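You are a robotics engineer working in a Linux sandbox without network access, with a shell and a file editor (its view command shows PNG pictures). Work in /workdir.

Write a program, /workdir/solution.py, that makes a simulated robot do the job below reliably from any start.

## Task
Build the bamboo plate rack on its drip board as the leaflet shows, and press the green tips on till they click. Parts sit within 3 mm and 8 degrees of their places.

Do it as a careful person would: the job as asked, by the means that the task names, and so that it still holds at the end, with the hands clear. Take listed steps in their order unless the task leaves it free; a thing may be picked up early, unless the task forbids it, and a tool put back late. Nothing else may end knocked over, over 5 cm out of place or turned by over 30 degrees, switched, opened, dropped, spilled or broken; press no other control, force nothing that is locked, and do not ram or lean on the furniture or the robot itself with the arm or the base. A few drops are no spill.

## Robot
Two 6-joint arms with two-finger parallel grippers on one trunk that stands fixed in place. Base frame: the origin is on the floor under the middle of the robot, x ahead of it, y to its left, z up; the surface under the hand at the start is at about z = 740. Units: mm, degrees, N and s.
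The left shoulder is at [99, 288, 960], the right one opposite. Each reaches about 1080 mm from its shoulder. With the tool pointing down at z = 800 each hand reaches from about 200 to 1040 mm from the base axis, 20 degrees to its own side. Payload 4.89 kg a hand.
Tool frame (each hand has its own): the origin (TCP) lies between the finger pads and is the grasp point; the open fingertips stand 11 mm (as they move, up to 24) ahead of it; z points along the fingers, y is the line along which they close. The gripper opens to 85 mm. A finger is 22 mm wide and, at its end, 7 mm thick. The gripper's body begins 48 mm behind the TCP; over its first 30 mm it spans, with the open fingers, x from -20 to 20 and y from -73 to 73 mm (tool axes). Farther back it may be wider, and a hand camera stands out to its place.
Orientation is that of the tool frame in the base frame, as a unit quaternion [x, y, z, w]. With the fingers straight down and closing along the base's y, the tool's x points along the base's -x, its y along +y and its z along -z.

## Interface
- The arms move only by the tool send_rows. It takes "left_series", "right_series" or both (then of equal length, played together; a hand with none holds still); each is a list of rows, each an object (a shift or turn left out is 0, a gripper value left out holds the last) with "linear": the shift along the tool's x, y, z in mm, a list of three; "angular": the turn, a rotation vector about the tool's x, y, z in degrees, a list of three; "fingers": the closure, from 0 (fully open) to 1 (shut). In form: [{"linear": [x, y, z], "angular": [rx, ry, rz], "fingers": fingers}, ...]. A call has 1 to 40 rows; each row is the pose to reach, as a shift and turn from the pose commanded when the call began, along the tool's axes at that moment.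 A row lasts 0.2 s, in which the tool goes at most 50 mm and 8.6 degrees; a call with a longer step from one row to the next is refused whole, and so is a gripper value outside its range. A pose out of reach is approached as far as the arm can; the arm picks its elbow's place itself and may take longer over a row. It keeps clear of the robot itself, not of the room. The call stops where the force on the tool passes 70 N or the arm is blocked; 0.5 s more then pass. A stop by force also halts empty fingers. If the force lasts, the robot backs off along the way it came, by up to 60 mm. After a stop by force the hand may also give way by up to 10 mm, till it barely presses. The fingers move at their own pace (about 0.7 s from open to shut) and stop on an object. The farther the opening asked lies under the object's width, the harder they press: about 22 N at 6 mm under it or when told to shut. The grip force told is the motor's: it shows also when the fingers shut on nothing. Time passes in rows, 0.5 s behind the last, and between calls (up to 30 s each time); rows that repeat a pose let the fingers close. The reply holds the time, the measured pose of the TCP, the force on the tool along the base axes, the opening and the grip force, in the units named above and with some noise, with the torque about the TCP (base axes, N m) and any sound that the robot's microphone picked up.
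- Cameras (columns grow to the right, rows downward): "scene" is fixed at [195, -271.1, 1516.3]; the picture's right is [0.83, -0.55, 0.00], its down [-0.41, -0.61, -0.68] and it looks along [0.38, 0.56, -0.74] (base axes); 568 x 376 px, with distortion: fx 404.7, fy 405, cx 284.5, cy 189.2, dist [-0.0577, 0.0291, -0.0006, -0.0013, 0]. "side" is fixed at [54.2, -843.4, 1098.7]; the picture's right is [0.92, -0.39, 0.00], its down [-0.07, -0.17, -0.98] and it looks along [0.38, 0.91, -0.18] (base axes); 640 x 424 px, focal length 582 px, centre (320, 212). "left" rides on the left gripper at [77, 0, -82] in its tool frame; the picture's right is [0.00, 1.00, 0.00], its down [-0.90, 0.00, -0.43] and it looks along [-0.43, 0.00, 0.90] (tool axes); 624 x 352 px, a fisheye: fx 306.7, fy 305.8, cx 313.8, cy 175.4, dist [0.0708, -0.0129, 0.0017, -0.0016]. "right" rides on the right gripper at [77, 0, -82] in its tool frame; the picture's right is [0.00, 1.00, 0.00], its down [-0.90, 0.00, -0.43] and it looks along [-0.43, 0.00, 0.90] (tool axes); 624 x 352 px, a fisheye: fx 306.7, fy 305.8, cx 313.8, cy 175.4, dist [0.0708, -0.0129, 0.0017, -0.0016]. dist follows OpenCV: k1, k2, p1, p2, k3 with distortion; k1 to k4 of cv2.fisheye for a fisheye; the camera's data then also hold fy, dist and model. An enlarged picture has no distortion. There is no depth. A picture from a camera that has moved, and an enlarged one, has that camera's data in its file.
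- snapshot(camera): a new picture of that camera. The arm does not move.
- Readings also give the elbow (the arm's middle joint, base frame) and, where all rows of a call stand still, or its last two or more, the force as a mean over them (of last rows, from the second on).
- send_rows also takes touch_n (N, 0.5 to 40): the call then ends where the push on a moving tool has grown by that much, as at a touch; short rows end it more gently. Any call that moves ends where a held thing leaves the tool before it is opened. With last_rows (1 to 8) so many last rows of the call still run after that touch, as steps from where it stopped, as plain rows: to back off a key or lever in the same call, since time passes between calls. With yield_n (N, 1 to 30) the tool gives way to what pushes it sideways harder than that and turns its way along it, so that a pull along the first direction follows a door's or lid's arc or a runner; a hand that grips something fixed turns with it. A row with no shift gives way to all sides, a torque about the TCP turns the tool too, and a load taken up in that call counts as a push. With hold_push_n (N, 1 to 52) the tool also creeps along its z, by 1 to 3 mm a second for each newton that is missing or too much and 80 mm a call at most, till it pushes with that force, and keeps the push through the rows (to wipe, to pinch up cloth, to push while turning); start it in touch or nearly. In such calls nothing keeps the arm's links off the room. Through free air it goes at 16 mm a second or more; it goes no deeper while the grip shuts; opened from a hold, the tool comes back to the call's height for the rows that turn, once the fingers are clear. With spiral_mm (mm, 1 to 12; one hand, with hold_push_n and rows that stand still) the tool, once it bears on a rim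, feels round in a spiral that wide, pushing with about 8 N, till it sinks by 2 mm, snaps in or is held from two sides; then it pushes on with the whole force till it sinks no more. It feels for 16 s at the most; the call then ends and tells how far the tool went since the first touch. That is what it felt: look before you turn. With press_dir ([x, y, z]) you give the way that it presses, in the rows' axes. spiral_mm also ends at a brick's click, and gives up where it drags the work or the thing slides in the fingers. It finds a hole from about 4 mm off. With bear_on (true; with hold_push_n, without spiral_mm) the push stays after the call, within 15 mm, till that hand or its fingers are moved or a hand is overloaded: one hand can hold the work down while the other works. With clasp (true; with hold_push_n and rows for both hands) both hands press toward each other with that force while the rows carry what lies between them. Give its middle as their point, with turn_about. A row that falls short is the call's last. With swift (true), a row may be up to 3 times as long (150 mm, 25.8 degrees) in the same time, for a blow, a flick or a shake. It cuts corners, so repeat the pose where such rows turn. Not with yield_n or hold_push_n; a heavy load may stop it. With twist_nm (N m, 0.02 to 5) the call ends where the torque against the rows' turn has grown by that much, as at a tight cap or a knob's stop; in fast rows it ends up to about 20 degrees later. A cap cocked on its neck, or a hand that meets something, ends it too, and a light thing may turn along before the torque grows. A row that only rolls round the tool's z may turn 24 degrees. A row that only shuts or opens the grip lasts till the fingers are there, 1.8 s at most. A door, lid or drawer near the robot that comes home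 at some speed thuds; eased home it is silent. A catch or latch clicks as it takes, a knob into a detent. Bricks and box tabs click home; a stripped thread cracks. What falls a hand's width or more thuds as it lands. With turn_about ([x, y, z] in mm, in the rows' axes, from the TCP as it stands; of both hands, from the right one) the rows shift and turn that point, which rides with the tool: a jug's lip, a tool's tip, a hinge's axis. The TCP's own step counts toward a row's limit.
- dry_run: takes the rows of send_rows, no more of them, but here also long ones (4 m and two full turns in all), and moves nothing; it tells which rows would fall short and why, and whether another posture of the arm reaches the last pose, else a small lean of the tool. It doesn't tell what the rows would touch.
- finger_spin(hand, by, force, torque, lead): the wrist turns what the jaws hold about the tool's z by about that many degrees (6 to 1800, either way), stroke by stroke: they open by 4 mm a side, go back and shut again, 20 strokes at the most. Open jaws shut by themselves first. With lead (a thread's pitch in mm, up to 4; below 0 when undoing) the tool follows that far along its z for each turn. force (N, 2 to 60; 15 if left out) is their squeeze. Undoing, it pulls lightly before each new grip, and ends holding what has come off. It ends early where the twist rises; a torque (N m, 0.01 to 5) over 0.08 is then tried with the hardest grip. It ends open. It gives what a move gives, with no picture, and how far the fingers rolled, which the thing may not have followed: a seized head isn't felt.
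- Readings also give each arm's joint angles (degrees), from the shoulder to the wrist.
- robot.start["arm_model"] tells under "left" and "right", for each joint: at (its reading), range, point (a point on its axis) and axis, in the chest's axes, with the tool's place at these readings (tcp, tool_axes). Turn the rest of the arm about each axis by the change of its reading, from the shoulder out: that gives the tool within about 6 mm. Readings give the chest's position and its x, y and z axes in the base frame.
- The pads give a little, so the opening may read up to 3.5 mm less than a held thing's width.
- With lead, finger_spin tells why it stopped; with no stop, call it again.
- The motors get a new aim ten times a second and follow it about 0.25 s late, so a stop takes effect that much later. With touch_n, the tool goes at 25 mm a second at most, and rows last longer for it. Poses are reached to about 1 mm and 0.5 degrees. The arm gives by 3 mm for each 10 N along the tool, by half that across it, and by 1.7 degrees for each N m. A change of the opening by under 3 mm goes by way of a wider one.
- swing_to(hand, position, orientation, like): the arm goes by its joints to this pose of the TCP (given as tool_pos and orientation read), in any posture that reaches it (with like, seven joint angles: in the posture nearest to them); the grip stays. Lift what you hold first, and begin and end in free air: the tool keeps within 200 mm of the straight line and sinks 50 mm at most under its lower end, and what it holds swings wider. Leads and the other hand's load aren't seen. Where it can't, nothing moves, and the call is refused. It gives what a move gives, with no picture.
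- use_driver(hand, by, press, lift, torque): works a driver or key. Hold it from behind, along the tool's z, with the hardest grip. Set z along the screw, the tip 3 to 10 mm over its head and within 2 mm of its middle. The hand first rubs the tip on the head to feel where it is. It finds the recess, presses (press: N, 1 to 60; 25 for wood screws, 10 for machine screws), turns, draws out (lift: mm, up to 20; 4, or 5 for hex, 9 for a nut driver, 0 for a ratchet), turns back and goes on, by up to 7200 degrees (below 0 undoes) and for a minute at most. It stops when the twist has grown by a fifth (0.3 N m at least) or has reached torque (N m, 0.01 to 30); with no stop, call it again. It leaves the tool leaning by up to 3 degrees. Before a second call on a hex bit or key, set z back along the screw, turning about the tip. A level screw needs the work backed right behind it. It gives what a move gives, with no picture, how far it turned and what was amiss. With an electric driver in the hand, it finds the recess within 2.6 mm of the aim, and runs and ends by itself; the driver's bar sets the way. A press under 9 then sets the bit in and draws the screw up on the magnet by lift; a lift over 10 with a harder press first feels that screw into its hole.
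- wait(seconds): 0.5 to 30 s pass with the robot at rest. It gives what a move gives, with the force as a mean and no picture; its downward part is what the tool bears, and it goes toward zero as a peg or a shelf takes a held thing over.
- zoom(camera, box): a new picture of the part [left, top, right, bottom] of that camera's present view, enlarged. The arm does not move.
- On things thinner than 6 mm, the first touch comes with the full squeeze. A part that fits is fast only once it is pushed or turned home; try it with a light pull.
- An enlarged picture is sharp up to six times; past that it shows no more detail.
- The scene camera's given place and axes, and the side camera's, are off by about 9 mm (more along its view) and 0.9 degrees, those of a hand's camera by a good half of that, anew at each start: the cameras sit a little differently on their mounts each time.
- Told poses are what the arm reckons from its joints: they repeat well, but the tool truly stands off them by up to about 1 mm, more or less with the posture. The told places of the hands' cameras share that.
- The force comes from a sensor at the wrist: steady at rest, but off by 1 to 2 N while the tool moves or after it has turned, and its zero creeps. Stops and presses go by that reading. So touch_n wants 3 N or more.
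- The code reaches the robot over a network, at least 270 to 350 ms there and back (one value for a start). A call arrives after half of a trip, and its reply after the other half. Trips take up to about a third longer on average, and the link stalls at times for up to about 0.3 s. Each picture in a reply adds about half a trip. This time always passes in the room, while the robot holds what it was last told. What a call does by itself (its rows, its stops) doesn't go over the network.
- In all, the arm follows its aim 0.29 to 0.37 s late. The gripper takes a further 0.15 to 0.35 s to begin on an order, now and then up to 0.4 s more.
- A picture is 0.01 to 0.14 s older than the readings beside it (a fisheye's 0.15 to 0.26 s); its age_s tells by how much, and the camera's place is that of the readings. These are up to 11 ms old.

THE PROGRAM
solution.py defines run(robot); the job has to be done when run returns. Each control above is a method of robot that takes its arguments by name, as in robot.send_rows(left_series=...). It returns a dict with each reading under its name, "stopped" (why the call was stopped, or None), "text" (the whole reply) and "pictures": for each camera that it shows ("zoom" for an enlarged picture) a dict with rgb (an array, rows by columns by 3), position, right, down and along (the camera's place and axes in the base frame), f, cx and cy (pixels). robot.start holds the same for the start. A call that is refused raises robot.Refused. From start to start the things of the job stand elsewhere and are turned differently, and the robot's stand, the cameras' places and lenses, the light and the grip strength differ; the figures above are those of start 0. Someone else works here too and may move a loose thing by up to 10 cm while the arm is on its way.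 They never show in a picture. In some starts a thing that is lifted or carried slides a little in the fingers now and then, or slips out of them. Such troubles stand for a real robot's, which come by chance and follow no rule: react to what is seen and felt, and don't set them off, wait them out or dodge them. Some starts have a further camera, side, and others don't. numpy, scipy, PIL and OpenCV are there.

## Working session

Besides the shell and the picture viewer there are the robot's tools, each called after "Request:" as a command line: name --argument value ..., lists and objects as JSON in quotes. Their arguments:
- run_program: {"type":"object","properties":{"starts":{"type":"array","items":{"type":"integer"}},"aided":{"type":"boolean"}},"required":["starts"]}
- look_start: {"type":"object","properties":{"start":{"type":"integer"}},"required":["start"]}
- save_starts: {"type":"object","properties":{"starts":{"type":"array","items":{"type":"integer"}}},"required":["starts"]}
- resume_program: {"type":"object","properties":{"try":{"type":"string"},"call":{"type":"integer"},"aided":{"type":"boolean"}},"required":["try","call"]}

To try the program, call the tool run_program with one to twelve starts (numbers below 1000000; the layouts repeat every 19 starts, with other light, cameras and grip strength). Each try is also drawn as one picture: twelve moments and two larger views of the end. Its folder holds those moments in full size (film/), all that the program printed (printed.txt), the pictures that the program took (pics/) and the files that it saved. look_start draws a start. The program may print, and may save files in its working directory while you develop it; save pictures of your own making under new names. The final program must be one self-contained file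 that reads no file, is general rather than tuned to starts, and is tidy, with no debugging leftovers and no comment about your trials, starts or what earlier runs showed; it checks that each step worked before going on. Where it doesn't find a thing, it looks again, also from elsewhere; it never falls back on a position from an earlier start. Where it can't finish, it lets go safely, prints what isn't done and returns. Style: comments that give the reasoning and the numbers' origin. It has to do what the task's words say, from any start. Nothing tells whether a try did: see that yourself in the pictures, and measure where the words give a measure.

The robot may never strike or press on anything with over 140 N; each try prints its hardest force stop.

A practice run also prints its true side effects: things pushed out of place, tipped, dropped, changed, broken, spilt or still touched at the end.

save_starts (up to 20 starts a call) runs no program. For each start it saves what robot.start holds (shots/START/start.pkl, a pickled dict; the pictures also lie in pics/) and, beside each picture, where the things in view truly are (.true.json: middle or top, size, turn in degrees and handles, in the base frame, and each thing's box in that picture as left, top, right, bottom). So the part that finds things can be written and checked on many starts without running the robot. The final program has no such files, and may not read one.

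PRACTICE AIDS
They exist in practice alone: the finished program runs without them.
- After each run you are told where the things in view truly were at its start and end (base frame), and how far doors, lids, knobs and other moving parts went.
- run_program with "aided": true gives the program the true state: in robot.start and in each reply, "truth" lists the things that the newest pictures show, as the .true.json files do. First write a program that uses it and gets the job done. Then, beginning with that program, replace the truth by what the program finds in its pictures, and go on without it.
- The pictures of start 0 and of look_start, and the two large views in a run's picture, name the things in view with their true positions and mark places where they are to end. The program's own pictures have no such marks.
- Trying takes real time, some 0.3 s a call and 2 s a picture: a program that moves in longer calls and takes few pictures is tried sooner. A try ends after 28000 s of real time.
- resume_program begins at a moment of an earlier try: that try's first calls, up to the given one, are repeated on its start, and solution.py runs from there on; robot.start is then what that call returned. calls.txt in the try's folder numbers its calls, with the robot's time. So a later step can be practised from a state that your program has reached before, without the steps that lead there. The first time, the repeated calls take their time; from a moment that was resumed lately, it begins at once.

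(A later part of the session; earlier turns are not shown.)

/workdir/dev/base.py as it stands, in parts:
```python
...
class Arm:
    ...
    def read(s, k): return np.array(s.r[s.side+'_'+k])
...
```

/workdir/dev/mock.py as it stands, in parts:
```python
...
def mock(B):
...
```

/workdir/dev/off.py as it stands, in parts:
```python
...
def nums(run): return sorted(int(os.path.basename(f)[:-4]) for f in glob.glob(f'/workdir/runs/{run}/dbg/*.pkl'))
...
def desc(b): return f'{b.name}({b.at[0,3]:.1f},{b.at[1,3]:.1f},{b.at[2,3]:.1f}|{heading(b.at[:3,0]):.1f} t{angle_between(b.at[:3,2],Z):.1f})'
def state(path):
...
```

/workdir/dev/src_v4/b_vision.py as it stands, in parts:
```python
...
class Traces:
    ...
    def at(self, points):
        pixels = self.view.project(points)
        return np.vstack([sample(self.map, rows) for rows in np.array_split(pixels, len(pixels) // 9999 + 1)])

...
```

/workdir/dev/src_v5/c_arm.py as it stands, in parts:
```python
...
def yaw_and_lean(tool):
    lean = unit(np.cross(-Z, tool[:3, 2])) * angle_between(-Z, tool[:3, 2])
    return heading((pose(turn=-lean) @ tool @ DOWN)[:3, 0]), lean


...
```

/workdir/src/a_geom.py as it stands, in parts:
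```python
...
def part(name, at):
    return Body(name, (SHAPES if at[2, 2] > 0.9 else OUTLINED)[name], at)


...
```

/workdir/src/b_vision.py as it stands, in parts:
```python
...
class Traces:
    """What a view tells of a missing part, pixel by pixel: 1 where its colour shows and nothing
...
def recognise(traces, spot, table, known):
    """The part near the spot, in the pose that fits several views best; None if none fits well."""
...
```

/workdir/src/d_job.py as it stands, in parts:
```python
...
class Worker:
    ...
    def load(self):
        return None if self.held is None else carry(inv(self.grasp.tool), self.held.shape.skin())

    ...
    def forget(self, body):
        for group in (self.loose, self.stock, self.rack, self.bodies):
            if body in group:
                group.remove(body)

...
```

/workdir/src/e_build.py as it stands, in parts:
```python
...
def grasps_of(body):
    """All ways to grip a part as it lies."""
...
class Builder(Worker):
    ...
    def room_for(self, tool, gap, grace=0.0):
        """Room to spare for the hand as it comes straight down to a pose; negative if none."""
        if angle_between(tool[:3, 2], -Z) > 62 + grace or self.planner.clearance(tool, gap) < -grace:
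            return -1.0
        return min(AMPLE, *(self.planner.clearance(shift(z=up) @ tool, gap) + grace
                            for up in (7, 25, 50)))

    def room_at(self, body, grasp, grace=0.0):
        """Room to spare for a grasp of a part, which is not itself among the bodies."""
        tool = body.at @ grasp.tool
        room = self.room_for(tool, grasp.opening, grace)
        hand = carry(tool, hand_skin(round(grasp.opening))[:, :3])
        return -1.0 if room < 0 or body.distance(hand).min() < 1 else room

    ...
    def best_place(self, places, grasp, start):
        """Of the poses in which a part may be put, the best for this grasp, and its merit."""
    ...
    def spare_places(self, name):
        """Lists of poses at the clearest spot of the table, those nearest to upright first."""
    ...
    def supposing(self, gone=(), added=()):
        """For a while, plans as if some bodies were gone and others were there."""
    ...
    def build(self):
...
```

```bash
cd /workdir && cat dev/mock.py dev/mock6.py dev/drop.py dev/build.sh dev/debug.py
```

```text
# kinematic dry run of the planning on random layouts
exec(open('/workdir/dev/off.py').read())
import io
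class Outline:
    def __init__(s,*a): s.usable=True
def layout(seed):
    r=np.random.default_rng(seed)
    B=state('runs/017_start136/dbg/state_00_52.st' if False else sorted(glob.glob('runs/017_start136/dbg/state_00_*.st'))[0])
    mat=pose((r.choice([623,675,722]),r.choice([229,280,330]),740))
    room=B.bodies[0]; room.at=mat; B.mat=mat; B.table=740.
    leaf=Body('leaflet',LEAFLET,mat@shift(r.uniform(168,200),r.choice([0,0,-98,41,-55]))@LEAFLET_LEAN)
    while True:
        B.rack=board_set(mat@pose((r.uniform(30,75),r.uniform(-25,36),0),(r.choice([-90,-90,-90,90])+r.normal()*5)*Z))
        B.stock=block_set(mat@pose((r.uniform(0,75),r.uniform(-250,-170),0),(r.normal()*8+r.choice([0,0,180]))*Z))
        if B.rack[0].distance(B.stock[0].skin).min()>15 and leaf.distance(np.vstack([b.skin for b in B.stock])).min()>10: break
    B.loose=B.stock[1:]; B.bodies[:]=[room,leaf]+B.rack+B.stock
    for name in ['long rail']*2+['cross bar']*2+['spoon pot']+['tip']*4:
        while True:
            lo,hi={'tip':((-280,-325),(185,240)),'spoon pot':((-280,-60),(100,297)),'cross bar':((-260,50),(250,300)),'long rail':((-260,-300),(150,200))}[name]
            b=part(name,mat@pose((*r.uniform(lo,hi),0),r.uniform(-180,180)*Z))
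            s=carry(inv(mat),b.skin)
            if all(o.distance(b.skin).min()>18 for o in B.bodies[1:]) and s[:,1].max()<322 and s[:,1].min()>-335 and B.in_work_area(b.middle): break
        B.loose.append(b); B.bodies.append(b)
    return B
def mock(B):
    A=B.arm; A.reply=dict(A.reply); A.time=0
    def setp(T): A.aim=T; A.reply['left_tool_pos']=T[:3,3]; A.reply['left_orientation']=Rotation.from_matrix(T[:3,:3]).as_quat()
    setp(pose((600,230,1050))@DOWN)
    def play(poses,gap=None,gap_from=0,**o):
        prev=A.aim
        for p in poses:
            d=inv(prev)@p; assert norm(d[:3,3])<50 and norm(turn_of(d))<8.6,(norm(d[:3,3]),norm(turn_of(d))); prev=p
        setp(poses[-1]); A.time+=.2*len(poses)
        if gap is not None: A.reply['left_finger_gap']=gap if gap else A.want
    A.play=play; A.wait=lambda:None; A.want=0
    pick=B.pick
    def pk(body,grasp): A.want=grasp.width; pick(body,grasp); A.want=0
    B.pick=pk
    B.zoom=lambda box:None; B.confirm=lambda v,b:True; B.measure_held=lambda v:True; B.track=lambda g,v,n:1; B.refit=lambda v,b:1
    def fh(seat,home,w): B.go(shift(z=seat.depth+11)@home); setp(home)
    B.feel_home=fh
    def fl():
        while B.lost: b=B.lost.pop(); B.loose.insert(0,b); B.bodies.append(b)
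    B.find_lost=fl
    def draw(body):
        with B.supposing(gone=[body]): p=B.plan_stroke(body)
        if p is None: return False
        tool,stroke,way=p
        B.go(shift(z=15)@tool,0); setp(pose(stroke+15*Z)@tool); body.at=pose(way)@body.at; print('drawn',body.name); B.mislay(body); return True
    B.push_out=draw
    pd=B.put_down
    def put(place): print('put down',B.held.name); pd(place); b=(B.lost or B.loose)[0]; b.at=b.at if b.name not in TENON else pose((*b.middle[:2],B.table),heading(b.at[:3,2])*Z)@resting_poses(b.name)[0][0]
    B.put_down=put
    lose=B.lose
    def ls(b,why):
        if 'reach' in why: raise GiveUp('reach '+b.name)
        lose(b,why)
    B.lose=ls
    si=B.set_in
    def set_in(seat,w):
        if seat.guides[0] in B.stock: print('back',seat.name)
        si(seat,w)
    B.set_in=set_in
    def install(seat):
        n=len(B.rack); adv=B.advance
        def a(s):
            if len(B.rack)>n: raise StopIteration
            adv(s)
        B.advance=a
        try: B.build()
        except StopIteration: pass
    B.install=install
    return B
if __name__=='__main__':
  for seed in (range(int(sys.argv[1]),int(sys.argv[2])) if len(sys.argv)==3 else map(int,sys.argv[1].split(','))):
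    B=mock(layout(seed)); t=time.time(); out=io.StringIO()
    with contextlib.redirect_stdout(out):
        try: B.build(); res='ok'
        except (GiveUp,Mishap) as e: res='FAIL '+str(e)+' '+' '.join(f"{b.name}{carry(inv(B.mat),b.middle)[:2].round()}|{heading(b.at[:3,0]):.0f}" for b in B.loose if b.name in str(e))+f' mat{B.mat[:2,3]} board{carry(inv(B.mat),B.rack[0].middle)[:2].round()}|{heading(B.rack[0].at[:3,0]):.0f}'
    print(seed,res,f'{time.time()-t:.0f}s',dict(collections.Counter(l.replace('Trying again: ','') for l in out.getvalue().splitlines())) or '',flush=True)
# the two real cases of run 022
import sys; sys.argv=sys.argv[:1]; exec(open('/workdir/dev/mock2.py').read())
for r,n in (('022_start2004',236),('022_start2001',368)):
    f=sorted(glob.glob(f'runs/{r}/dbg/state_*.st'))[-1]; B=state(f); vs=[load(r,k) for k in nums(r) if n-8<k<=n]
    name='short peg' if '2004' in r else 'tall peg'
    B.forget([b for b in B.stock if b.name==name and all(norm(b.middle-o.middle)>5 for o in vs[0].bodies)][0])
    spot=np.array([722.4,310.9,754.6] if '2004' in r else [726.1,271.8,755.3])
    b=recognise([Traces(v,name,B.bodies) for v in vs],spot,B.table,B.bodies); print(desc(b)); B.loose.insert(0,b); B.bodies.append(b)
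    mock(B); t=time.time(); B.build(); print(len(B.rack),time.time()-t)

# dev: drops parts at random moments, and skips seats that cannot be filled
_D = dict(rng=None, due=None, done=False)
_P = {'cross bar': .3, 'long rail': .3, 'short peg': .3, 'tall peg': .4, 'tip': .5, 'spoon pot': .9}
def _pk0(s, body, grasp):
    if _D['rng'] is None: _D['rng'] = np.random.default_rng(int(s.table * 1e4))
    _D['due'] = None
    if not _D['done'] and _D['rng'].random() < _P[body.name]: _D['due'] = int(_D['rng'].integers(2, 30))
    _D['done'] = True
_wrap(Builder, 'pick', before=_pk0)
_play0 = Arm.play
def _play(self, poses, gap=None, gap_from=0, **o):
    w = _S['w']
    if w and w.held and _D['due'] is not None and self is w.arm and gap is None and not o:
        if _D['due'] <= len(poses):
            k, _D['due'] = _D['due'], None
            if w.held.name in HOLES and _D['rng'].random() < .75:
                _play0(self, poses[:k]); at = self.aim @ inv(w.grasp.tool); c = at @ shift(z=10)
                for up, a in itertools.product((0, 30, 60), (58, -58, 50, -50)):
                    g = shift(z=up) @ c @ spin(X, a) @ inv(c) @ self.aim
                    if angle_between(g[:3, 2], -Z) < 62 and w.planner.clearance(g, self.gap + 12, w.load()) > 3:
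                        with contextlib.suppress(Mishap): w.go(g); break
                _play0(self, [self.aim], min(self.gap + 25, 85))
            else: _play0(self, poses[:k], min(self.gap + 10, 85), max(k - 3, 0))
            _log('DROP', w.held.name, self.aim[:3, 3], 'call', _S['calls'])
            _play0(self, [self.aim], 0)
            return 'dropped ' + w.held.name
        _D['due'] -= len(poses)
    return _play0(self, poses, gap, gap_from, **o)
Arm.play = _play
_inst0 = Builder.install
def _inst(self, seat):
    _D['done'] = False
    if getattr(seat.guides[0], 'ghost', False): return None
    try: return _inst0(self, seat)
    except GiveUp as e:
        if seat.name in HOLES: raise
        print('SKIPPED', e)
        _state(self, seat)
        stuck = [b for b in self.loose if b.name == seat.name and b not in self.stock]
        if stuck and 'be found' not in str(e): self.loose.remove(stuck[0])
        g = part(seat.name, seat.locate()); g.ghost = True
        return g
Builder.install = _inst
#!/bin/bash
# build.sh [final] [extra files]
cd /workdir
if [ "$1" = final ]; then cat src/[a-z]_*.py > solution.py; else cat src/[a-z]_*.py dev/debug.py "$@" > solution.py; fi
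python3 -m py_compile solution.py


# ================= development hooks (never part of the final program)
import os as _os, pickle as _pk, sys as _sys, time as _time, traceback as _tb
np.set_printoptions(precision=2, suppress=True, linewidth=170)
_S = dict(n=0, w=None, calls=0, truth=None)
def _desc(b): return f'{b.name}({b.at[0,3]:.1f},{b.at[1,3]:.1f},{b.at[2,3]:.1f}|{heading(b.at[:3,0]):.1f} t{angle_between(b.at[:3,2],Z):.1f})'
def _log(*a): print('  .', *a, flush=True)
def _draw(v, groups, others=()):
    im = np.clip(v.rgb[:, :, ::-1], 0, 255).astype(np.uint8).copy() if not hasattr(v, 'im') else v.im
    for g in groups:
        o = Outline(v, g, others)
        if not o.usable: continue
        sl = max(.8, .3*o.scale); off, st = o.offsets(3*sl)
        for p, d, s in zip(o.pixels, off, st):
            cv2.circle(im, tuple(np.round(p*16).astype(int)), 18, (255, 0, 0) if abs(d) < sl and s > FAINT_EDGE else (0, 0, 255), -1, cv2.LINE_AA, 4)
    v.im = im
    _os.makedirs('dbg', exist_ok=True); cv2.imwrite(f'dbg/{v.n:03d}.jpg', im, [1, 88])
_fit0 = fit
def fit(views, bodies, others, frame, play, reach=2.0):
    view = views[0]
    before = bodies[0].at.copy()
    r = _fit0(views, bodies, others, frame, play, reach)
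    names = [f.name for f in _tb.extract_stack()]
    if not any(n in names for n in ('find_beams', 'find_green', 'hole_pixels', 'recognise')):
        d = inv(frame) @ bodies[0].at @ inv(before) @ frame
        _log(f'fit v{view.n} {_desc(bodies[0])} x{len(bodies)} agree {r:.2f} moved', d[:3, 3], turn_of(d))
        for v in views: _draw(v, [bodies], others)
    return r
_zoom0 = Worker.zoom
def _zoom(self, box):
    v = _zoom0(self, box); _S['w'] = self; v.n = _S['calls']
    _os.makedirs('dbg', exist_ok=True)
    _pk.dump(dict(gains=self.gains.copy(), as_picked=self.as_picked, tool=v.tool, gap=self.arm.gap, mount=self.mount.copy(), f=v.f, c=v.centre, table=self.table, mat=self.mat,
                  bodies=[(b.name, b.at, b in self.rack) for b in self.bodies], held=self.held and self.held.name, in_hand=self.grasp and inv(self.grasp.tool), truth=_S['truth']), open(f'dbg/{v.n:03d}.pkl', 'wb'))
    return v
Worker.zoom = _zoom
def _wrap(cls, name, before=None, after=None):
    f0 = getattr(cls, name)
    def f(self, *a, **k):
        if before: before(self, *a, **k)
        r = f0(self, *a, **k)
        if after: after(self, r, *a, **k)
        return r
    setattr(cls, name, f)
_wrap(Worker, 'calibrate', after=lambda s, r, *a: _log('calib', r, (inv(s.nominal)@s.mount)[:3, 3], turn_of(inv(s.nominal)@s.mount), 'table', round(s.table, 2)))
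_wrap(Worker, 'map_room', after=lambda s, r, *a: _log('room', r, r and ('wall', s.bodies[0].shape.low[1, 1])))
_wrap(Worker, 'survey', after=lambda s, r, *a: len(s.rack) == 6 and _log('survey', s.missing(), [_desc(b) for b in s.loose if 'peg' not in b.name or b.at[2, 2] < .9]))
_wrap(Builder, 'advance', before=lambda s, seat: print(f'== {seat.name} call {_S["calls"]} t={s.arm.reply["time"]}', flush=True))
def _mh0(s, *a): _S['ih'] = inv(s.grasp.tool)
def _mh1(s, r, *a):
    s.in_hand = inv(s.grasp.tool); d = shift(z=-12) @ s.in_hand @ inv(_S['ih']) @ shift(z=12); _log('in hand moved' if r else 'in hand NOT FOUND', d[:3, 3], turn_of(d), 'foot', s.in_hand[:3, 3]-_S['ih'][:3, 3])
_wrap(Builder, 'measure_held', _mh0, _mh1)
def _pl(s, r, body, seat):
    if r is None: return _log('plan NONE', _desc(body))
    g = r[0]; t = body.at @ g.tool; y, l = yaw_and_lean(t)
    _log('plan', _desc(body), f'w{g.width} cost {g.cost:.0f} yaw {y:.0f} lean', l[:2].round(), 'at', g.tool[:3, 3].round(1), 'to', 'seat' if r[1] is None else _desc(part(body.name, r[1])))
_wrap(Builder, 'plan', after=_pl)
_wrap(Builder, 'line_up', after=lambda s, r, seat, g: _log('home', r[:3, 3], 'yaw', round(yaw_and_lean(r)[0], 2), 'seat', _desc(part(seat.name, seat.locate()))))
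_wrap(Builder, 'feel_home', after=lambda s, r, seat, home, w: _log('short', round(s.arm.measured[2, 3] - home[2, 3], 1)))
_wrap(Worker, 'examine', after=lambda s, r, name, g: _log('examine', name, g.round(1).tolist(), 'call', _S['calls'], r and _desc(s.loose[0])))
def _state(s, seat):
    _pk.dump(dict(gains=s.gains, mount=s.mount, table=s.table, mat=s.mat, wall=s.bodies[0].shape.low[1, 1], aim=s.arm.aim, start={k: s.robot.start[k] for k in ('arm_model', 'chest position')}, lens={k: v for k, v in s.lens.items() if k != 'rgb'}, lost=[(b.name, b.at) for b in s.lost], held=s.held and s.held.name,
        bodies=[(b.name, b.at, b in s.rack, b in s.stock, b in s.loose) for b in s.bodies[:2] + s.rack + [b for b in s.bodies[2:] if b not in s.rack]]), open(f'dbg/state_{len(s.rack) - 6:02d}_{_S["calls"]}.st', 'wb'))
    if len(s.rack) - 6 >= _STOP: raise GiveUp('dev stop')
_wrap(Builder, 'advance', before=_state)
_STOP = 99
_wrap(Builder, 'plan_stroke', after=lambda s, r, b: _log('stroke', _desc(b), r and (r[0][:3,3], yaw_and_lean(r[0]), r[1])))
_wrap(Worker, 'hunt', before=lambda s, *a: _log('hunt', a, 'call', _S['calls']))
class _Robot:
    def __init__(s, r): s._r = r; s.start = r.start; s.Refused = r.Refused
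    def __getattr__(s, n):
        def f(**k):
            r = getattr(s._r, n)(**k); _S['calls'] += 1
            if r.get('truth'):
                _S['truth'] = r['truth']
                for t in (r['truth']['things'] if isinstance(r['truth'], dict) else r['truth']):
                    K = _S.setdefault('known', []); c = np.array(t['centre']); w = _S['w']
                    if not any(n == t['name'] and norm(c - p) < 4 for n, p in K):
                        K.append((t['name'], c))
                        if w and len(w.loose) + len(w.rack) > 22 and not (w.held and w.held.name == t['name']) and not any(b.name == t['name'] and norm(b.middle - c) < 3 for b in w.rack):
                            _log('TRUTH new', t['name'], t['centre'], t['yaw'], t['tilt'])
            if n == 'send_rows' and 'left_series' in k:
                o = {a: b for a, b in k.items() if a not in ('left_series', 'press_dir')}
                extra = [l for l in r['text'].split('\n') if not l.startswith(('time', 'left_', 'right_', 'chest', 'left joints', 'right joints'))]
                rows = k['left_series']
                if o or extra or (len(rows) == 1 and 'fingers' in rows[0]) or _VERBOSE:
                    _log(f'c{_S["calls"]} t{r["time"]} n{len(rows)}', o or '', 'p', r['left_tool_pos'], 'y%.2f' % yaw_and_lean(pose(turn=Rotation.from_quat(r['left_orientation']).as_rotvec(degrees=True)))[0], 'F', r['left_force'], 'gap', r['left_finger_gap'], ' | '.join(extra).replace('the force on the tool changed by as much as was asked; the commanded pose now lies on the row\'s line, as far along as the tool got', 'TOUCH')[:400])
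            return r
        return f
_VERBOSE = False
_run0 = run
def run(robot):
    t = _time.time(); c = _time.process_time()
    out = _sys.stdout; _sys.stdout = open('log.txt', 'w')
    try: _run0(_Robot(robot))
    except Exception: print(''.join(_tb.format_exc().splitlines(True)[-4:]))
    _sys.stdout.close(); _sys.stdout = out
    L = [l.replace('Trying again: ', '').replace('; the commanded pose is now the measured one', '') for l in open('log.txt') if not l.startswith(('  .', '==', 'Not set in'))]
    L = [l for k, l in enumerate(L) if l not in L[max(k-1,0):k]]
    print(''.join(L[-12:])[-300:], f'real {_time.time()-t:.0f}s cpu {_time.process_time()-c:.0f}s')
```

```bash
cd /workdir && cat dev/mock2.py dev/off.py dev/f.sh dev/lg.sh; sed -n 1,40p dev/mock5.py
```

```text
# kinematic test: a part lies somewhere near the rack; can it be set in?
__name__='x'; exec(open('/workdir/dev/mock.py').read())
states=collections.defaultdict(list)
for f in sorted(glob.glob('runs/01[79]*/dbg/state_*.st')): states[int(os.path.basename(f)[6:8])].append(f)
def seat_for(B,n):
    g=lambda nm:[b for b in B.rack if b.name==nm]
    if n<10: r=g('long rail')[(n-4)//3]; x=38*((n-4)%3-1); return Seat('short peg',[r],lambda:r.at@shift(x,0,8),14)
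    if n<14: r=g('long rail')[(n-10)//2]; x=76*((n-10)%2*2-1); return Seat('tall peg',[r],lambda:r.at@shift(x,0,2),20)
    if n<18: p=g('tall peg')[n-14]; return Seat('tip',[p],lambda:pose(carry(p.at,120*Z)),8)
    return Seat('spoon pot',[B.rack[1]],lambda:B.rack[1].at,9)
def case(seed):
    r=np.random.default_rng(seed); n=int(r.integers(4,19)); f=states[n][r.integers(len(states[n]))]
    B=state(f); seat=seat_for(B,n); [B.forget(x) for x in [b for b in B.loose if b.name==seat.name][:1]]
    for b in [b for b in B.loose if b.name==seat.name and b not in B.stock]: B.forget(b)
    rest=[p for g in resting_poses(seat.name)[:1 if seat.name in TENON else 3] for p in g]
    def gap(b): return min(o.distance(carry(b.at,b.shape.skin(3))[carry(b.at,b.shape.skin(3))[:,2]>b.skin[:,2].min()+3]).min() for o in B.bodies)
    while True:
        xy=seat.locate()[:2,3]+r.normal(size=2)*70
        z=B.table+(10.8 if B.rack[0].distance(np.array([[*xy,B.table+5]]))[0]<0 else 0)
        if z>B.table and r.random()<.3 and seat.name in TENON: z+=22
        b=part(seat.name,pose((*xy,z),r.uniform(0,360)*Z)@rest[0 if seat.name in TENON else r.choice([0,1,2,1,3])])
        if z>B.table+30 and sum(o.distance(b.skin).min()<3 for o in B.rack if o.name in HOLES)<2: continue
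        if gap(b)>.5 and B.in_work_area(b.middle): break
    if abs(b.at[2,2])<.5 and r.random()<.6:
        d=np.cross(Z,b.at[:3,2])*r.choice([-1,1])
        for k in range(40):
            c=part(b.name,pose(d)@b.at)
            if gap(c)<.3 or (z>B.table and B.rack[0].distance(np.array([[*c.middle[:2],B.table+5]]))[0]>0): break
            b=c
    B.loose.insert(0,b); B.bodies.append(b)
    return B,seat,b
def top(B,b,title=''):
    im=np.full((300,330,3),255,np.uint8); c=B.rack[0].middle
    def px(p): return np.c_[165-(p[:,1]-c[1])*.7,150-(p[:,0]-c[0])*.7].astype(np.int32)
    w=px(carry(B.mat,[(0,325,0)]))[0,0]; cv2.line(im,(int(w),0),(int(w),400),(0,0,0),2)
    for o in B.bodies[1:]+[b]: cv2.polylines(im,[cv2.convexHull(px(o.skin))],True,(0,0,255) if o is b else (255,0,0) if o.name=='tall peg' else (90,90,90),1)
    cv2.putText(im,title,(5,290),0,.5,(0,0,255)); return im
for seed in (range(int(sys.argv[1]),int(sys.argv[2])) if len(sys.argv)==3 else map(int,sys.argv[1].split(',')) if len(sys.argv)==2 else ()):
    B,seat,b=case(seed); mock(B); t=time.time(); out=io.StringIO(); d=desc(b); n=[0]
    rec=B.recover
    def rc(m):
        rec(m); n[0]+='reach' in str(m)
        if n[0]: raise GiveUp('x')
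    B.recover=rc
    with contextlib.redirect_stdout(out):
        try: B.install(seat); res='ok'
        except (GiveUp,Mishap) as e: res='FAIL'; cv2.imwrite(f'/tmp/fail_{seed}.png',top(B,b,f'{seed} {d}'))
    print(seed,res,d,f'{time.time()-t:.0f}s',dict(collections.Counter(l.replace('Trying again: ','') for l in out.getvalue().splitlines())) or '',flush=True)
import pickle,sys,json,glob,time,os
for f in sorted(glob.glob('/workdir/src/[a-z]_*.py')): exec(compile(open(f).read(),f,'exec'))
np.set_printoptions(precision=2,suppress=True,linewidth=160)
M0=shift(77, 0, -82) @ spin(Y, -25.56) @ spin(Z, 90)
ALL=dict(SHAPES,board=BOARD,ring=RING,pin=PIN,block=BLOCK,leaflet=LEAFLET)
def load(run,n,mount=None,raw=False):
    d=pickle.load(open(f'/workdir/runs/{run}/dbg/{n:03d}.pkl','rb'))
    pic=sorted(glob.glob(f'/workdir/runs/{run}/pics/*_zoom.png'),key=lambda f:int(os.path.basename(f).split('_')[0]))[nums(run).index(n)]
    rgb=cv2.imread(pic)[:,:,::-1]
    v=View(dict(rgb=rgb,f=d['f'],cx=d['c'][0],cy=d['c'][1]),np.ones(3) if raw else gains(run),d['tool'],d['gap'],d['mount'] if mount is None else mount); v.n=n; v.d=d
    v.bodies=[Body(n,ALL[n],at) for n,at,_ in d['bodies'] if n in ALL]
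    v.js=json.load(open(pic[:-3]+'json')); v.pic=pic
    return v
def nums(run): return sorted(int(os.path.basename(f)[:-4]) for f in glob.glob(f'/workdir/runs/{run}/dbg/*.pkl'))
def draw(v,groups,others=(),up=1):
    im=np.clip(v.rgb[:,:,::-1],0,255).astype(np.uint8).copy()
    if up!=1: im=cv2.resize(im,None,fx=up,fy=up,interpolation=cv2.INTER_CUBIC)
    for g in groups:
        o=Outline(v,g,others)
        if not o.usable: continue
        sl=max(.8,.3*o.scale); off,st=o.offsets(3*sl)
        for p,d,s in zip(o.pixels,off,st):
            cv2.circle(im,tuple(np.round(((p+.5)*up-.5)*16).astype(int)),16,(255,0,0) if abs(d)<sl and s>FAINT_EDGE else (0,0,255),-1,cv2.LINE_AA,4)
    return im
def grid(ims,cols,size=None):
    if size: ims=[cv2.resize(i,(size,size),interpolation=cv2.INTER_AREA) for i in ims]
    while len(ims)%cols: ims=ims+[ims[0]*0]
    return np.vstack([np.hstack(ims[i:i+cols]) for i in range(0,len(ims),cols)])
def desc(b): return f'{b.name}({b.at[0,3]:.1f},{b.at[1,3]:.1f},{b.at[2,3]:.1f}|{heading(b.at[:3,0]):.1f} t{angle_between(b.at[:3,2],Z):.1f})'
def state(path):
    d=pickle.load(open(path,'rb')); st=pickle.load(open('/workdir/shots/0/start.pkl','rb')); st.update(d['start'])
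    class R: start=st
    B=Builder(R); B.mount[:]=d['mount']; B.table=d['table']; B.mat=d['mat']; B.arm.aim=d['aim']; wall=d['wall']
    room=Boxes([(-450,400,-1500,wall,-60,-1.5),(-1500,600,wall,wall+300,-60,1200),(390,700,-1500,1000,-60,1200),(-175,175,-1000,-440,0,102),(-128,128,-440,-346,0,102),(175,390,-1000,-400,0,270)])
    for n,at,r,s,l in d['bodies']:
        b=Body(n,room,at) if n=='room' else part(n,at) if n in SHAPES else Body(n,ALL[n],at)
        B.bodies.append(b)
        for g,k in ((B.rack,r),(B.stock,s),(B.loose,l)):
            if k: g.append(b)
    return B
@functools.cache
def gains(run):
    d=pickle.load(open(f'/workdir/runs/{run}/dbg/{nums(run)[-1]:03d}.pkl','rb'))
    if 'gains' in d: return d['gains']
    v=load(run,nums(run)[0],raw=True); c=np.median(v.rgb[surfaces(v)['table']],axis=0)+4
    return TABLE_COLOUR*c[1]/c
#!/bin/bash
for r in "$@"; do echo "# $r"; dev/lg.sh $r | grep -v -e '^  . plan.*t0.0).*to seat' -e hunt -e '^== ' -e 'dev stop' -e 'Not set in' -e 'again: dropped' -e 'TRUTH new' | tail -n +5 | sed 's/Trying again: /!/; s/array//g; s/np.float64//; s/cross //g; s/long //g; s/^  . //; s/examine [a-z ]*\[[^]]*\]/ex/' | cut -c1-125 | awk '!s[$0]++'; done
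#!/bin/bash
# lg.sh run [from pattern]  : condensed log
grep -v -e '^  \. fit' -e '^  \. c[0-9]' -e 'in hand moved' -e '^  \. home' -e '^  \. short' runs/$1/log.txt | cut -c1-190
# kinematic test on the real layouts, jittered
__name__='x'; import sys; av=sys.argv; sys.argv=av[:1]; exec(open('/workdir/dev/mock.py').read())
real={}
for f in sorted(glob.glob('/workdir/runs/0*/dbg/state_00_*.st')):
    try: B=state(f)
    except Exception: continue
    if not B.missing(): real[int(f.split('start')[1].split('/')[0])%19]=f
def case5(k,seed,mm):
    r=np.random.default_rng(seed*19+k); B=state(real[k])
    j=lambda b:pose(b.middle*(1,1,0))@pose((*r.normal(size=2)*mm,0),r.normal()*mm/2*Z)@pose(-b.middle*(1,1,0))
    for g in [B.rack,B.stock,[B.bodies[1]]]+[[b] for b in B.loose if b not in B.stock]: move_bodies(g,j(g[0]))
    B.mat=B.bodies[0].at=B.mat@pose((*r.normal(size=2)*mm,0),r.normal()*.2*Z)
    return B
if len(av)>1:
  for k in (range(19) if av[1]=='all' else map(int,av[1].split(','))):
    if k not in real: print(k,'no state'); continue
    for seed in range(int(av[2]),int(av[3])):
        B=mock(case5(k,seed,float(av[4]))); t=time.time(); out=io.StringIO()
        with contextlib.redirect_stdout(out):
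            try: B.build(); res='ok'
            except (GiveUp,Mishap) as e: res='FAIL '+str(e)
        print(k,seed,res,f'{time.time()-t:.0f}s',dict(collections.Counter(l.replace('Trying again: ','') for l in out.getvalue().splitlines())) or '',flush=True)
```

```bash
cd /workdir && python3 - <<'E'
s=open('dev/mock.py').read()
s=s.replace("class Outline:\n","RealOutline=Outline\nclass Outline:\n")
open('dev/mock.py','w').write(s)
s=open('dev/mock6.py').read()
s=s.replace("    b=recognise(","    Stub,Outline=Outline,RealOutline\n    b=recognise(").replace("    mock(B);","    Outline=Stub; mock(B);")
open('dev/mock6.py','w').write(s)
E
export OMP_NUM_THREADS=1
(timeout 550 python3 dev/mock5.py all 0 1 2 > /tmp/m5.txt 2>&1 &) ; timeout 550 python3 dev/mock6.py; cat /tmp/m5.txt
```

```text
short peg(745.2,278.3,756.7|-145.6 t90.1)
back short peg
put down short peg
put down short peg
put down short peg
put down short peg
put down short peg
put down short peg
put down short peg
put down short peg
put down short peg
put down short peg
put down short peg
put down short peg
put down short peg
put down short peg
put down short peg
put down short peg
put down short peg
put down short peg
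put down short peg
put down short peg
0 0 ok 43s 
1 0 ok 81s {'drawn long rail': 1, 'put down long rail': 1}
2 0 ok 38s 
3 0 ok 47s {'put down tip': 1}Traceback (most recent call last):
  File "/workdir/dev/mock6.py", line 10, in <module>
    Outline=Stub; mock(B); t=time.time(); B.build(); print(len(B.rack),time.time()-t)
                                          ~~~~~~~^^
  File "/workdir/src/e_build.py", line 621, in build
    raise GiveUp(f'a {seat.name} could not be set in')
x.GiveUp: a short peg could not be set in
```

```bash
cd /workdir && export OMP_NUM_THREADS=1 && cat > dev/t38.py <<'E'
import sys; sys.argv=sys.argv[:1]; exec(open('/workdir/dev/mock2.py').read())
r,n='022_start2004',236
f=sorted(glob.glob(f'runs/{r}/dbg/state_*.st'))[-1]; B=state(f); vs=[load(r,k) for k in nums(r) if n-8<k<=n]
name='short peg'
B.forget([b for b in B.stock if b.name==name and all(norm(b.middle-o.middle)>5 for o in vs[0].bodies)][0])
Stub,Outline=Outline,RealOutline
b=recognise([Traces(v,name,B.bodies) for v in vs],np.array([722.4,310.9,754.6]),B.table,B.bodies); print(desc(b)); B.loose.insert(0,b); B.bodies.append(b)
Outline=Stub; mock(B)
print('mat',B.mat[:2,3],'board',desc(B.rack[0]),[desc(b) for b in B.rack if 'peg' in b.name])
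pl=B.plan; k=[0]
def plan(body,seated):
    r=pl(body,seated); k[0]+=1
    if r is None: print('none',desc(body))
    else:
        g=r[0]; t=body.at@g.tool; print(desc(body),'axis',body.at[:3,2],len(seated),'seat',seated[0][:3,3] if seated else '',g.cost,g.firm,yaw_and_lean(t),r[1] is None or desc(part(body.name,r[1])))
    if k[0]>7: sys.exit()
    return r
B.plan=plan
B.build()
E
python3 dev/t38.py; grep -n "def resting_poses" -A22 src/*.py; cat /tmp/m5.txt
```

```text
short peg(745.2,278.3,756.7|-145.6 t90.1)
mat [624.32 229.7 ] board board(712.9,246.3,739.6|-92.7 t0.0) ['short peg(758.5,318.3,758.4|-92.6 t0.2)', 'short peg(756.5,280.1,758.4|-92.6 t0.3)', 'short peg(754.7,242.3,758.4|-92.7 t0.1)', 'short peg(674.8,322.0,758.4|-92.7 t0.2)']
none short peg(745.2,278.3,756.7|-145.6 t90.1)
short peg(758.5,318.3,758.4|-92.6 t0.2) axis [0. 0. 1.] 24 seat [540.26  66.5  749.55] 0.0 True (np.float64(42.369599427244346), array([ 0.02,  0.02, -0.  ])) True
back short peg
short peg(745.2,278.3,756.7|-145.6 t90.1) axis [-0.59  0.81 -0.  ] 24 seat [758.44 318.2  758.35] 23.0 True (np.float64(-54.15759285397286), array([ 8.11,  5.86, -0.  ])) short peg(395.9,292.5,744.7|-45.1 t60.0)
put down short peg
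short peg(400.0,289.1,745.6|140.0 t90.0) axis [-0.77  0.64  0.  ] 24 seat [758.44 318.2  758.35] 0.0 True (np.float64(-40.00000000000001), array([-0., -0.,  0.])) short peg(395.9,292.5,744.7|140.0 t60.0)
put down short peg
short peg(400.0,289.1,745.6|140.0 t90.0) axis [-0.77  0.64  0.  ] 24 seat [758.44 318.2  758.35] 0.0 True (np.float64(-40.00000000000001), array([-0., -0.,  0.])) short peg(395.9,292.5,744.7|140.0 t60.0)
put down short peg
short peg(400.0,289.1,745.6|140.0 t90.0) axis [-0.77  0.64  0.  ] 24 seat [758.44 318.2  758.35] 0.0 True (np.float64(-40.00000000000001), array([-0., -0.,  0.])) short peg(395.9,292.5,744.7|140.0 t60.0)
put down short peg
short peg(400.0,289.1,745.6|140.0 t90.0) axis [-0.77  0.64  0.  ] 24 seat [758.44 318.2  758.35] 0.0 True (np.float64(-40.00000000000001), array([-0., -0.,  0.])) short peg(395.9,292.5,744.7|140.0 t60.0)
put down short peg
short peg(400.0,289.1,745.6|140.0 t90.0) axis [-0.77  0.64  0.  ] 24 seat [758.44 318.2  758.35] 0.0 True (np.float64(-40.00000000000001), array([-0., -0.,  0.])) short peg(395.9,292.5,744.7|140.0 t60.0)
src/a_geom.py:266:def resting_poses(name):
src/a_geom.py-267-    """The poses in which a part can lie on a level surface, in groups: upright, a quarter turn
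src/a_geom.py-268-    of the gripping hand from that, and two such turns from it. A peg cannot stand by itself;
src/a_geom.py-269-    held from its end, it is let go as flat as the hand can lean."""
src/a_geom.py-270-    quarter = [90 * Y, -90 * Y]
src/a_geom.py-271-    if name in HOLES:
src/a_geom.py-272-        groups = [[0 * X], quarter, [90 * X, -90 * X, 180 * X]]
src/a_geom.py-273-    else:
src/a_geom.py-274-        groups = [quarter, [60 * Y, -60 * Y, 54 * Y, -54 * Y]] if name in TENON else [[0 * X], quarter, [180 * Y]]
src/a_geom.py-275-    low, high = SHAPES[name].bounds
src/a_geom.py-276-    return [[shift(z=abs(pose(turn=turn)[2, :3]) @ (high - low) / 2) @ pose(turn=turn) @ pose(-(low + high) / 2)
src/a_geom.py-277-             for turn in group] for group in groups]
src/a_geom.py-278-
src/a_geom.py-279-
src/a_geom.py-280-def board_set(at):
src/a_geom.py-281-    """The drip board, its ring and its four pins."""
src/a_geom.py-282-    return ([Body('board', BOARD, at), Body('ring', RING, at @ shift(RING_AT, 0, BOARD_TOP))]
src/a_geom.py-283-            + [Body('pin', PIN, at @ shift(x, y, BOARD_TOP)) for x in PIN_ROWS for y in (-17, 17)])
src/a_geom.py-284-
src/a_geom.py-285-
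src/a_geom.py-286-def block_set(at):
src/a_geom.py-287-    """The peg block and its pegs."""
src/a_geom.py-288-    return [Body('block', BLOCK, at)] + [part(name, at @ place) for name, place in IN_BLOCK]
0 0 ok 43s 
1 0 ok 81s {'drawn long rail': 1, 'put down long rail': 1}
2 0 ok 38s 
3 0 ok 47s {'put down tip': 1}
4 0 ok 44s {'put down cross bar': 1}
5 0 ok 60s {'put down cross bar': 1}
```

```bash
cd /workdir && export OMP_NUM_THREADS=1 && cat >> dev/t38.py <<'E'
E
python3 - <<'E'
s=open('/workdir/dev/t38.py').read().replace("if k[0]>7: sys.exit()","""if k[0]>3:
        with B.supposing(gone=[body]):
            L=list(B.spare_places(body.name)); print([len(p) for p in L])
            print([desc(b) for b in B.loose if b not in B.stock])
            for g in grasps_of(body):
                if g.firm:
                    y,l=yaw_and_lean(body.at@g.tool)
                    if norm(l)>25 and g.tool[2,2]<0: print(round(g.cost),g.tool[:3,3],round(y),l[:2],round(B.room_at(body,g),1),round(B.room_for(body.at@g.tool,g.opening),1),B.best_place(seated,g,body.at@g.tool)[1])
        sys.exit()""")
open('/workdir/dev/t39.py','w').write(s)
E
python3 dev/t39.py | tail -62
```

```text
[0, 72]
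['short peg(400.0,289.1,745.6|140.0 t90.0)', 'tip(603.6,126.2,739.6|-0.0 t0.0)', 'tip(536.1,408.3,739.6|0.0 t0.0)', 'tip(494.7,371.6,739.6|0.0 t0.0)', 'tip(489.1,187.3,739.6|0.0 t0.0)', 'spoon pot(400.5,174.3,739.6|-0.0 t0.0)']
14 [-22.78   0.    58.49] -40 [-19.28 -22.98] -1.0 -1.0 -inf
17 [-22.18   0.    60.98] -40 [-24.43 -29.11] -1.0 -1.0 -inf
20 [-21.25   0.    63.19] -40 [-28.93 -34.47] -1.0 -1.0 -inf
23 [-19.94   0.    65.27] -40 [-33.42 -39.83] -1.0 -1.0 -9.633143494599372
27 [-18.03   0.    67.26] -40 [-38.57 -45.96] -1.0 -1.0 -2.0
9 [-22.78   0.    58.49] 140 [-19.28 -22.98] -1.0 -1.0 -inf
11 [-22.18   0.    60.98] 140 [-24.43 -29.11] -1.0 -1.0 -inf
14 [-21.25   0.    63.19] 140 [-28.93 -34.47] -1.0 -1.0 -4.272033318968301
16 [-19.94   0.    65.27] 140 [-33.42 -39.83] -1.0 -1.0 -4.34229279957469
18 [-18.03   0.    67.26] 140 [-38.57 -45.96] -1.0 -1.0 -4.320421149702339
22 [-22.78   0.    58.49] -40 [-19.28 -22.98] -1.0 -1.0 -inf
25 [-22.18   0.    60.98] -40 [-24.43 -29.11] -1.0 -1.0 -inf
28 [-21.25   0.    63.19] -40 [-28.93 -34.47] -1.0 -1.0 -inf
31 [-19.94   0.    65.27] -40 [-33.42 -39.83] -1.0 -1.0 -6.660210096917233
35 [-18.03   0.    67.26] -40 [-38.57 -45.96] -1.0 -1.0 -2.0
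17 [-22.78   0.    58.49] 140 [-19.28 -22.98] -1.0 -1.0 -inf
19 [-22.18   0.    60.98] 140 [-24.43 -29.11] -1.0 -1.0 -inf
22 [-21.25   0.    63.19] 140 [-28.93 -34.47] -1.0 -1.0 -2.0
24 [-19.94   0.    65.27] 140 [-33.42 -39.83] -1.0 -1.0 -2.0
26 [-18.03   0.    67.26] 140 [-38.57 -45.96] -1.0 -1.0 -2.0
20 [-22.78   0.    67.49] -40 [-19.28 -22.98] -1.0 -1.0 -inf
24 [-22.18   0.    69.98] -40 [-24.43 -29.11] -1.0 -1.0 -inf
27 [-21.25   0.    72.19] -40 [-28.93 -34.47] -1.0 -1.0 -4.7925215143727495
30 [-19.94   0.    74.27] -40 [-33.42 -39.83] -1.0 -1.0 -2.566410982073611
34 [-18.03   0.    76.26] -40 [-38.57 -45.96] -1.0 -1.0 -2.0
16 [-22.78   0.    67.49] 140 [-19.28 -22.98] -1.0 -1.0 -inf
18 [-22.18   0.    69.98] 140 [-24.43 -29.11] -1.0 -1.0 -4.176157736064955
20 [-21.25   0.    72.19] 140 [-28.93 -34.47] -1.0 -1.0 -4.230470483589691
23 [-19.94   0.    74.27] 140 [-33.42 -39.83] -1.0 -1.0 -2.566410982073611
25 [-18.03   0.    76.26] 140 [-38.57 -45.96] -1.0 -1.0 -2.0
28 [-22.78   0.    67.49] -40 [-19.28 -22.98] -1.0 -1.0 -inf
32 [-22.18   0.    69.98] -40 [-24.43 -29.11] -1.0 -1.0 -inf
35 [-21.25   0.    72.19] -40 [-28.93 -34.47] -1.0 -1.0 -6.687681762686731
38 [-19.94   0.    74.27] -40 [-33.42 -39.83] -1.0 -1.0 -5.163571143990268
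42 [-18.03   0.    76.26] -40 [-38.57 -45.96] -1.0 -1.0 -2.0
24 [-22.78   0.    67.49] 140 [-19.28 -22.98] -1.0 -1.0 -inf
26 [-22.18   0.    69.98] 140 [-24.43 -29.11] -1.0 -1.0 -2.0
28 [-21.25   0.    72.19] 140 [-28.93 -34.47] -1.0 -1.0 -2.0
31 [-19.94   0.    74.27] 140 [-33.42 -39.83] -1.0 -1.0 -2.0
33 [-18.03   0.    76.26] 140 [-38.57 -45.96] -1.0 -1.0 -2.0
34 [-22.78   0.    49.49] -40 [-19.28 -22.98] -1.0 -1.0 -inf
37 [-22.18   0.    51.98] -40 [-24.43 -29.11] -1.0 -1.0 -inf
40 [-21.25   0.    54.19] -40 [-28.93 -34.47] -1.0 -1.0 -inf
43 [-19.94   0.    56.27] -40 [-33.42 -39.83] -1.0 -1.0 -inf
47 [-18.03   0.    58.26] -40 [-38.57 -45.96] -1.0 -1.0 -2.0
29 [-22.78   0.    49.49] 140 [-19.28 -22.98] -1.0 -1.0 -inf
31 [-22.18   0.    51.98] 140 [-24.43 -29.11] -1.0 -1.0 -inf
34 [-21.25   0.    54.19] 140 [-28.93 -34.47] -1.0 -1.0 -5.586614104771337
36 [-19.94   0.    56.27] 140 [-33.42 -39.83] -1.0 -1.0 -4.383831152651252
38 [-18.03   0.    58.26] 140 [-38.57 -45.96] -1.0 -1.0 -4.474179649832715
42 [-22.78   0.    49.49] -40 [-19.28 -22.98] -1.0 -1.0 -inf
45 [-22.18   0.    51.98] -40 [-24.43 -29.11] -1.0 -1.0 -inf
48 [-21.25   0.    54.19] -40 [-28.93 -34.47] -1.0 -1.0 -inf
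51 [-19.94   0.    56.27] -40 [-33.42 -39.83] -1.0 -1.0 -inf
55 [-18.03   0.    58.26] -40 [-38.57 -45.96] -1.0 -1.0 -2.0
37 [-22.78   0.    49.49] 140 [-19.28 -22.98] -1.0 -1.0 -inf
39 [-22.18   0.    51.98] 140 [-24.43 -29.11] -1.0 -1.0 -inf
42 [-21.25   0.    54.19] 140 [-28.93 -34.47] -1.0 -1.0 -5.586614104771337
44 [-19.94   0.    56.27] 140 [-33.42 -39.83] -1.0 -1.0 -2.0
46 [-18.03   0.    58.26] 140 [-38.57 -45.96] -1.0 -1.0 -2.0
```

```bash
cd /workdir && cat src/c_arm.py
```

```text
# ---------------------------------------------------------------- the arm

DOWN = spin(Y, 180)            # fingers down, closing along y, the camera on the robot's side
OPEN = 85.0
AT_EASE = (540, 200)           # ahead of the left shoulder, at half the arm's reach


class Mishap(Exception):
    """A step did not work; the hand is made safe and the step is tried again."""


def must(stop):
    if stop:
        raise Mishap(stop)


class Arm:
    """One arm: moves through poses of the base frame, and the latest readings."""

    def __init__(self, robot, side):
        self.robot, self.side, self.reply = robot, side, robot.start
        self.aim = self.measured       # rows count from the commanded pose, so that is tracked

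    def reading(self, name):
        return np.array(self.reply[f'{self.side}_{name}'], float)

    @property
    def measured(self):
        turn = Rotation.from_quat(self.reading('orientation')).as_rotvec(degrees=True)
        return pose(self.reading('tool_pos'), turn)

    @property
    def gap(self):
        return float(self.reading('finger_gap'))

    @property
    def heard_snap(self):
        return any(word in self.reply['text'] for word in ('snap', 'click'))

    def play(self, poses, gap=None, gap_from=0, **options):
        """Sends poses as rows, in as many calls as it takes, and sets the fingers from row gap_from
        on; gives the reason of a stop, if any."""
        done = 0
        while done < len(poses):
            rows = []
            for target in poses[done:done + 40]:
                step = inv(self.aim) @ target
                if rows and norm(turn_of(step)) > 165:     # a rotation vector flips at half a turn
                    break
                rows.append({'linear': step[:3, 3].tolist(), 'angular': turn_of(step).tolist()})
                if gap is not None and done + len(rows) > gap_from:
                    rows[-1]['fingers'] = float(np.clip(1 - gap / OPEN, 0, 1))
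            try:
                self.reply = self.robot.send_rows(**{f'{self.side}_series': rows}, **options)
            except self.robot.Refused as refusal:
                return f'a move was refused ({refusal})'
            done += len(rows)
            self.aim = self.measured if self.reply['stopped'] else poses[done - 1]
            if self.reply['stopped']:
                return self.reply['stopped']
        return None

    def slide(self, by, speed=150.0, rest=0, **options):
        """Goes straight by a vector at speed mm/s (a row lasts 0.2 s), then stays for rest rows."""
        count = max(1, int(np.ceil(norm(by) / (0.2 * speed))))
        poses = [pose(np.multiply(by, k / count)) @ self.aim for k in range(1, count + 1)]
        return self.play(poses + poses[-1:] * rest, **options)

    def grip(self, gap):
        self.play([self.aim], gap)

    def wait(self):
        self.reply = self.robot.wait(seconds=0.5)

    def settle(self, goal, point, slack, twist_slack):
        """Brings a point of the tool frame to within slack mm of where the pose goal has it.

        The joints stick on moves of under a millimetre, so each try takes a short run-up.
        """
        pivot, asked = pose(carry(goal, point)), goal
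        for _ in range(5):
            must(self.play([pivot @ pose((1.5 * k, 1.5 * k, k), 0.7 * k * Z) @ inv(pivot) @ asked
                            for k in (2, 2, 1, 0, 0)]))
            miss = carry(goal, point) - carry(self.measured, point)
            twist = turn_of(goal @ inv(self.measured))[2]
            if norm(miss[:2]) < slack and abs(twist) < twist_slack:
                break
            asked = pivot @ pose(0.7 * miss, 0.8 * twist * Z) @ inv(pivot) @ asked


class Linkage:
    """The left arm's posture for a pose of the tool, in closed form, elbow up."""

    def __init__(self, start):
        model = start['arm_model']['left']
        points = np.array(model['point']) + start['chest position']
        axes = np.array(model['axis'])
        self.base, sideways = points[0], axes[1]
        self.upper = norm(np.cross(points[3] - points[1], sideways))
        self.fore = norm(np.cross(points[4] - points[3], sideways))
        self.offset = (self.base - points[5]) @ sideways
        self.link = (points[6] - points[5]) @ axes[5]
        wrist = points[5] + self.link * axes[5]
        self.length = norm(np.add(model['tcp'], start['chest position']) - wrist)
        self.roll_limit = model['range'][6][1] - 6

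    def posture(self, tool):
        """The hand's heading as the joints count it (not wrapped) and balls (x, y, z, radius) that
        cover the arm; None where the arm would be at a limit or near a singular posture."""
        along = tool[:3, 2]
        wrist = tool[:3, 3] - self.length * along
        out = wrist - self.base
        if norm(out[:2]) < 2 * self.offset:
            return None
        bearing = heading(out) + np.degrees(np.arcsin(self.offset / norm(out[:2])))
        forward, sideways = spin(Z, bearing)[:3, :2].T
        link = unit(np.cross(along, sideways))
        corner = wrist - self.link * link
        far, high = (corner - self.base) @ forward, (corner - self.base)[2]
        bend = np.arccos(np.clip((far ** 2 + high ** 2 - self.upper ** 2 - self.fore ** 2)
                                 / (2 * self.upper * self.fore), -1, 1))
        roll = heading((-link @ tool[:3, 0], -link @ tool[:3, 1]))
        if not (22 < np.degrees(bend) < 155 and abs(roll) < self.roll_limit
                and abs(along @ sideways) < 0.87 and link @ forward > 0 and link[2] > -0.8):
            return None
        lean = np.arctan2(far, high) - np.arctan2(self.fore * np.sin(bend),
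                                                  self.upper + self.fore * np.cos(bend))
        elbow = self.base + self.upper * (np.sin(lean) * forward + np.cos(lean) * Z)
        # The forearm runs 13 cm to the left of the hand, and the motor at its end stands out more.
        motor = corner + self.offset * sideways
        balls = [(wrist, 52), (wrist + 45 * along, 45), (corner, 55), (motor + 12 * sideways, 48),
                 ((motor + corner) / 2, 48), ((motor + elbow) / 2, 48), (elbow, 72)]
        return bearing + roll, np.array([(*middle, radius) for middle, radius in balls])


def attitude(yaw, lean=(0, 0, 0)):
    """The hand pointing down, turned to yaw, then tipped by a level rotation vector."""
    return pose(turn=lean) @ spin(Z, yaw) @ DOWN


def yaw_and_lean(tool):
    lean = unit(np.cross(-Z, tool[:3, 2])) * angle_between(-Z, tool[:3, 2])
    return heading((pose(turn=-lean) @ tool @ DOWN)[:3, 0]), lean


class Planner:
    """Keeps the hand, the arm and a held part off the bodies of the room."""

    def __init__(self, start):
        self.linkage = Linkage(start)
        self.bodies = []

    def clearance(self, tool, gap, load=None, floor=-2.0):
        """Room to spare at a pose, beyond what the hand keeps, 2.5 mm for the load (points in the
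        tool frame) and 12 mm for the arm; under floor it is not worked out exactly. A posture too
        near the arm's limits counts as 3 mm too close."""
        posture = self.linkage.posture(tool)
        spare, balls = (20.0, posture[1]) if posture else (-3.0, np.zeros((0, 4)))
        hand = hand_skin(round(gap))
        if load is not None:
            hand = np.vstack([hand, np.c_[load, np.full(len(load), 2.5)]])
        points = carry(tool, hand[:, :3])
        low, high = points.min(0), points.max(0)
        for body in self.bodies:
            if spare < floor:
                break
            middle, size = body.middle, norm(np.subtract(*body.shape.bounds)) / 2
            if (norm(balls[:, :3] - middle, axis=1) < size + 110).any():
                spare = min(spare, (body.distance(balls[:, :3], 110.0) - balls[:, 3] - 12).min())
            if norm(middle - np.clip(middle, low, high)) < size + 26:
                spare = min(spare, (body.distance(points, 26.0) - hand[:, 3]).min())
        return spare

    def line(self, start, goal, speed):
        """Rows from start to goal. The hand turns the way its last joint allows, which may be the
        long way round, by 8 degrees a row at most, and the first and last rows are short."""
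        ends = []
        for tool in (start, goal):
            yaw, lean = yaw_and_lean(tool)
            posture = self.linkage.posture(tool)
            counted = posture[0] if posture else heading(tool[:3, 3] - self.linkage.base) + 12
            ends.append(np.r_[tool[:3, 3], counted + wrap(yaw - counted), lean])
        change = ends[1] - ends[0]
        count = int(np.ceil(max(norm(change[:3]) / (0.2 * speed),
                                (abs(change[3]) + norm(change[4:])) / 8)))
        parts = np.r_[(np.arange(count) + 0.5) / max(count, 1), 1]
        return [pose(v[:3]) @ attitude(v[3], v[4:]) for v in ends[0] + parts[:, None] * change]

    def raised(self, tool, level):
        """A pose lifted to a level. At long reach the arm has to draw back as it rises."""
        for back in range(0, 200, 20):
            over = shift(-back, 0, max(level - tool[2, 3], 0)) @ tool
            if level <= tool[2, 3] or self.linkage.posture(shift(10) @ over):
                break
        return over

    def route(self, start, goal, gap, load=None):
        """The lowest way of the form up, across, down that is clear; None if there is none."""
        ends = [self.clearance(tool, gap, load, -np.inf) for tool in (start, goal)]
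        low = min(start[2, 3], goal[2, 3])

        def clear(a, b, wanted):
            return all(self.clearance(tool, gap, load, wanted(tool)) >= wanted(tool)
                       for tool in self.line(a, b, 100))

        def ample(tool):
            # The arm lags and cuts corners, so more room is asked on the way than at its ends.
            return min(12, max(min(ends), 0) + 6, *(end - 1 + norm((tool - at)[:3, 3]) / 8
                                                    for end, at in zip(ends, (start, goal))))

        for detour, level in itertools.product((False, True), low + np.arange(0, 330, 25)):
            stops = [self.raised(tool, level) for tool in (start, goal)]
            if detour:      # the hand does its turning where the arm is at ease
                stops[1:1] = [pose((*AT_EASE, level), turn_of(tool)) for tool in stops]
            # Above all the parts only the wall and the leaflet are left, which no height gets round.
            wanted = ample if level <= low + 200 else lambda _: min(*ends, 0) - 1
            if (all(clear(a, b, wanted) for a, b in zip(stops, stops[1:]))
                    and clear(start, stops[0], lambda _: min(ends[0], 0) - 1)
                    and clear(stops[-1], goal, lambda _: min(ends[1], 0) - 1)):
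                stops = [start, *stops, goal]
                return [row for a, b in zip(stops, stops[1:]) if not np.allclose(a, b)
                        for row in self.line(a, b, 230 if load is None else 160)]
        return None
```

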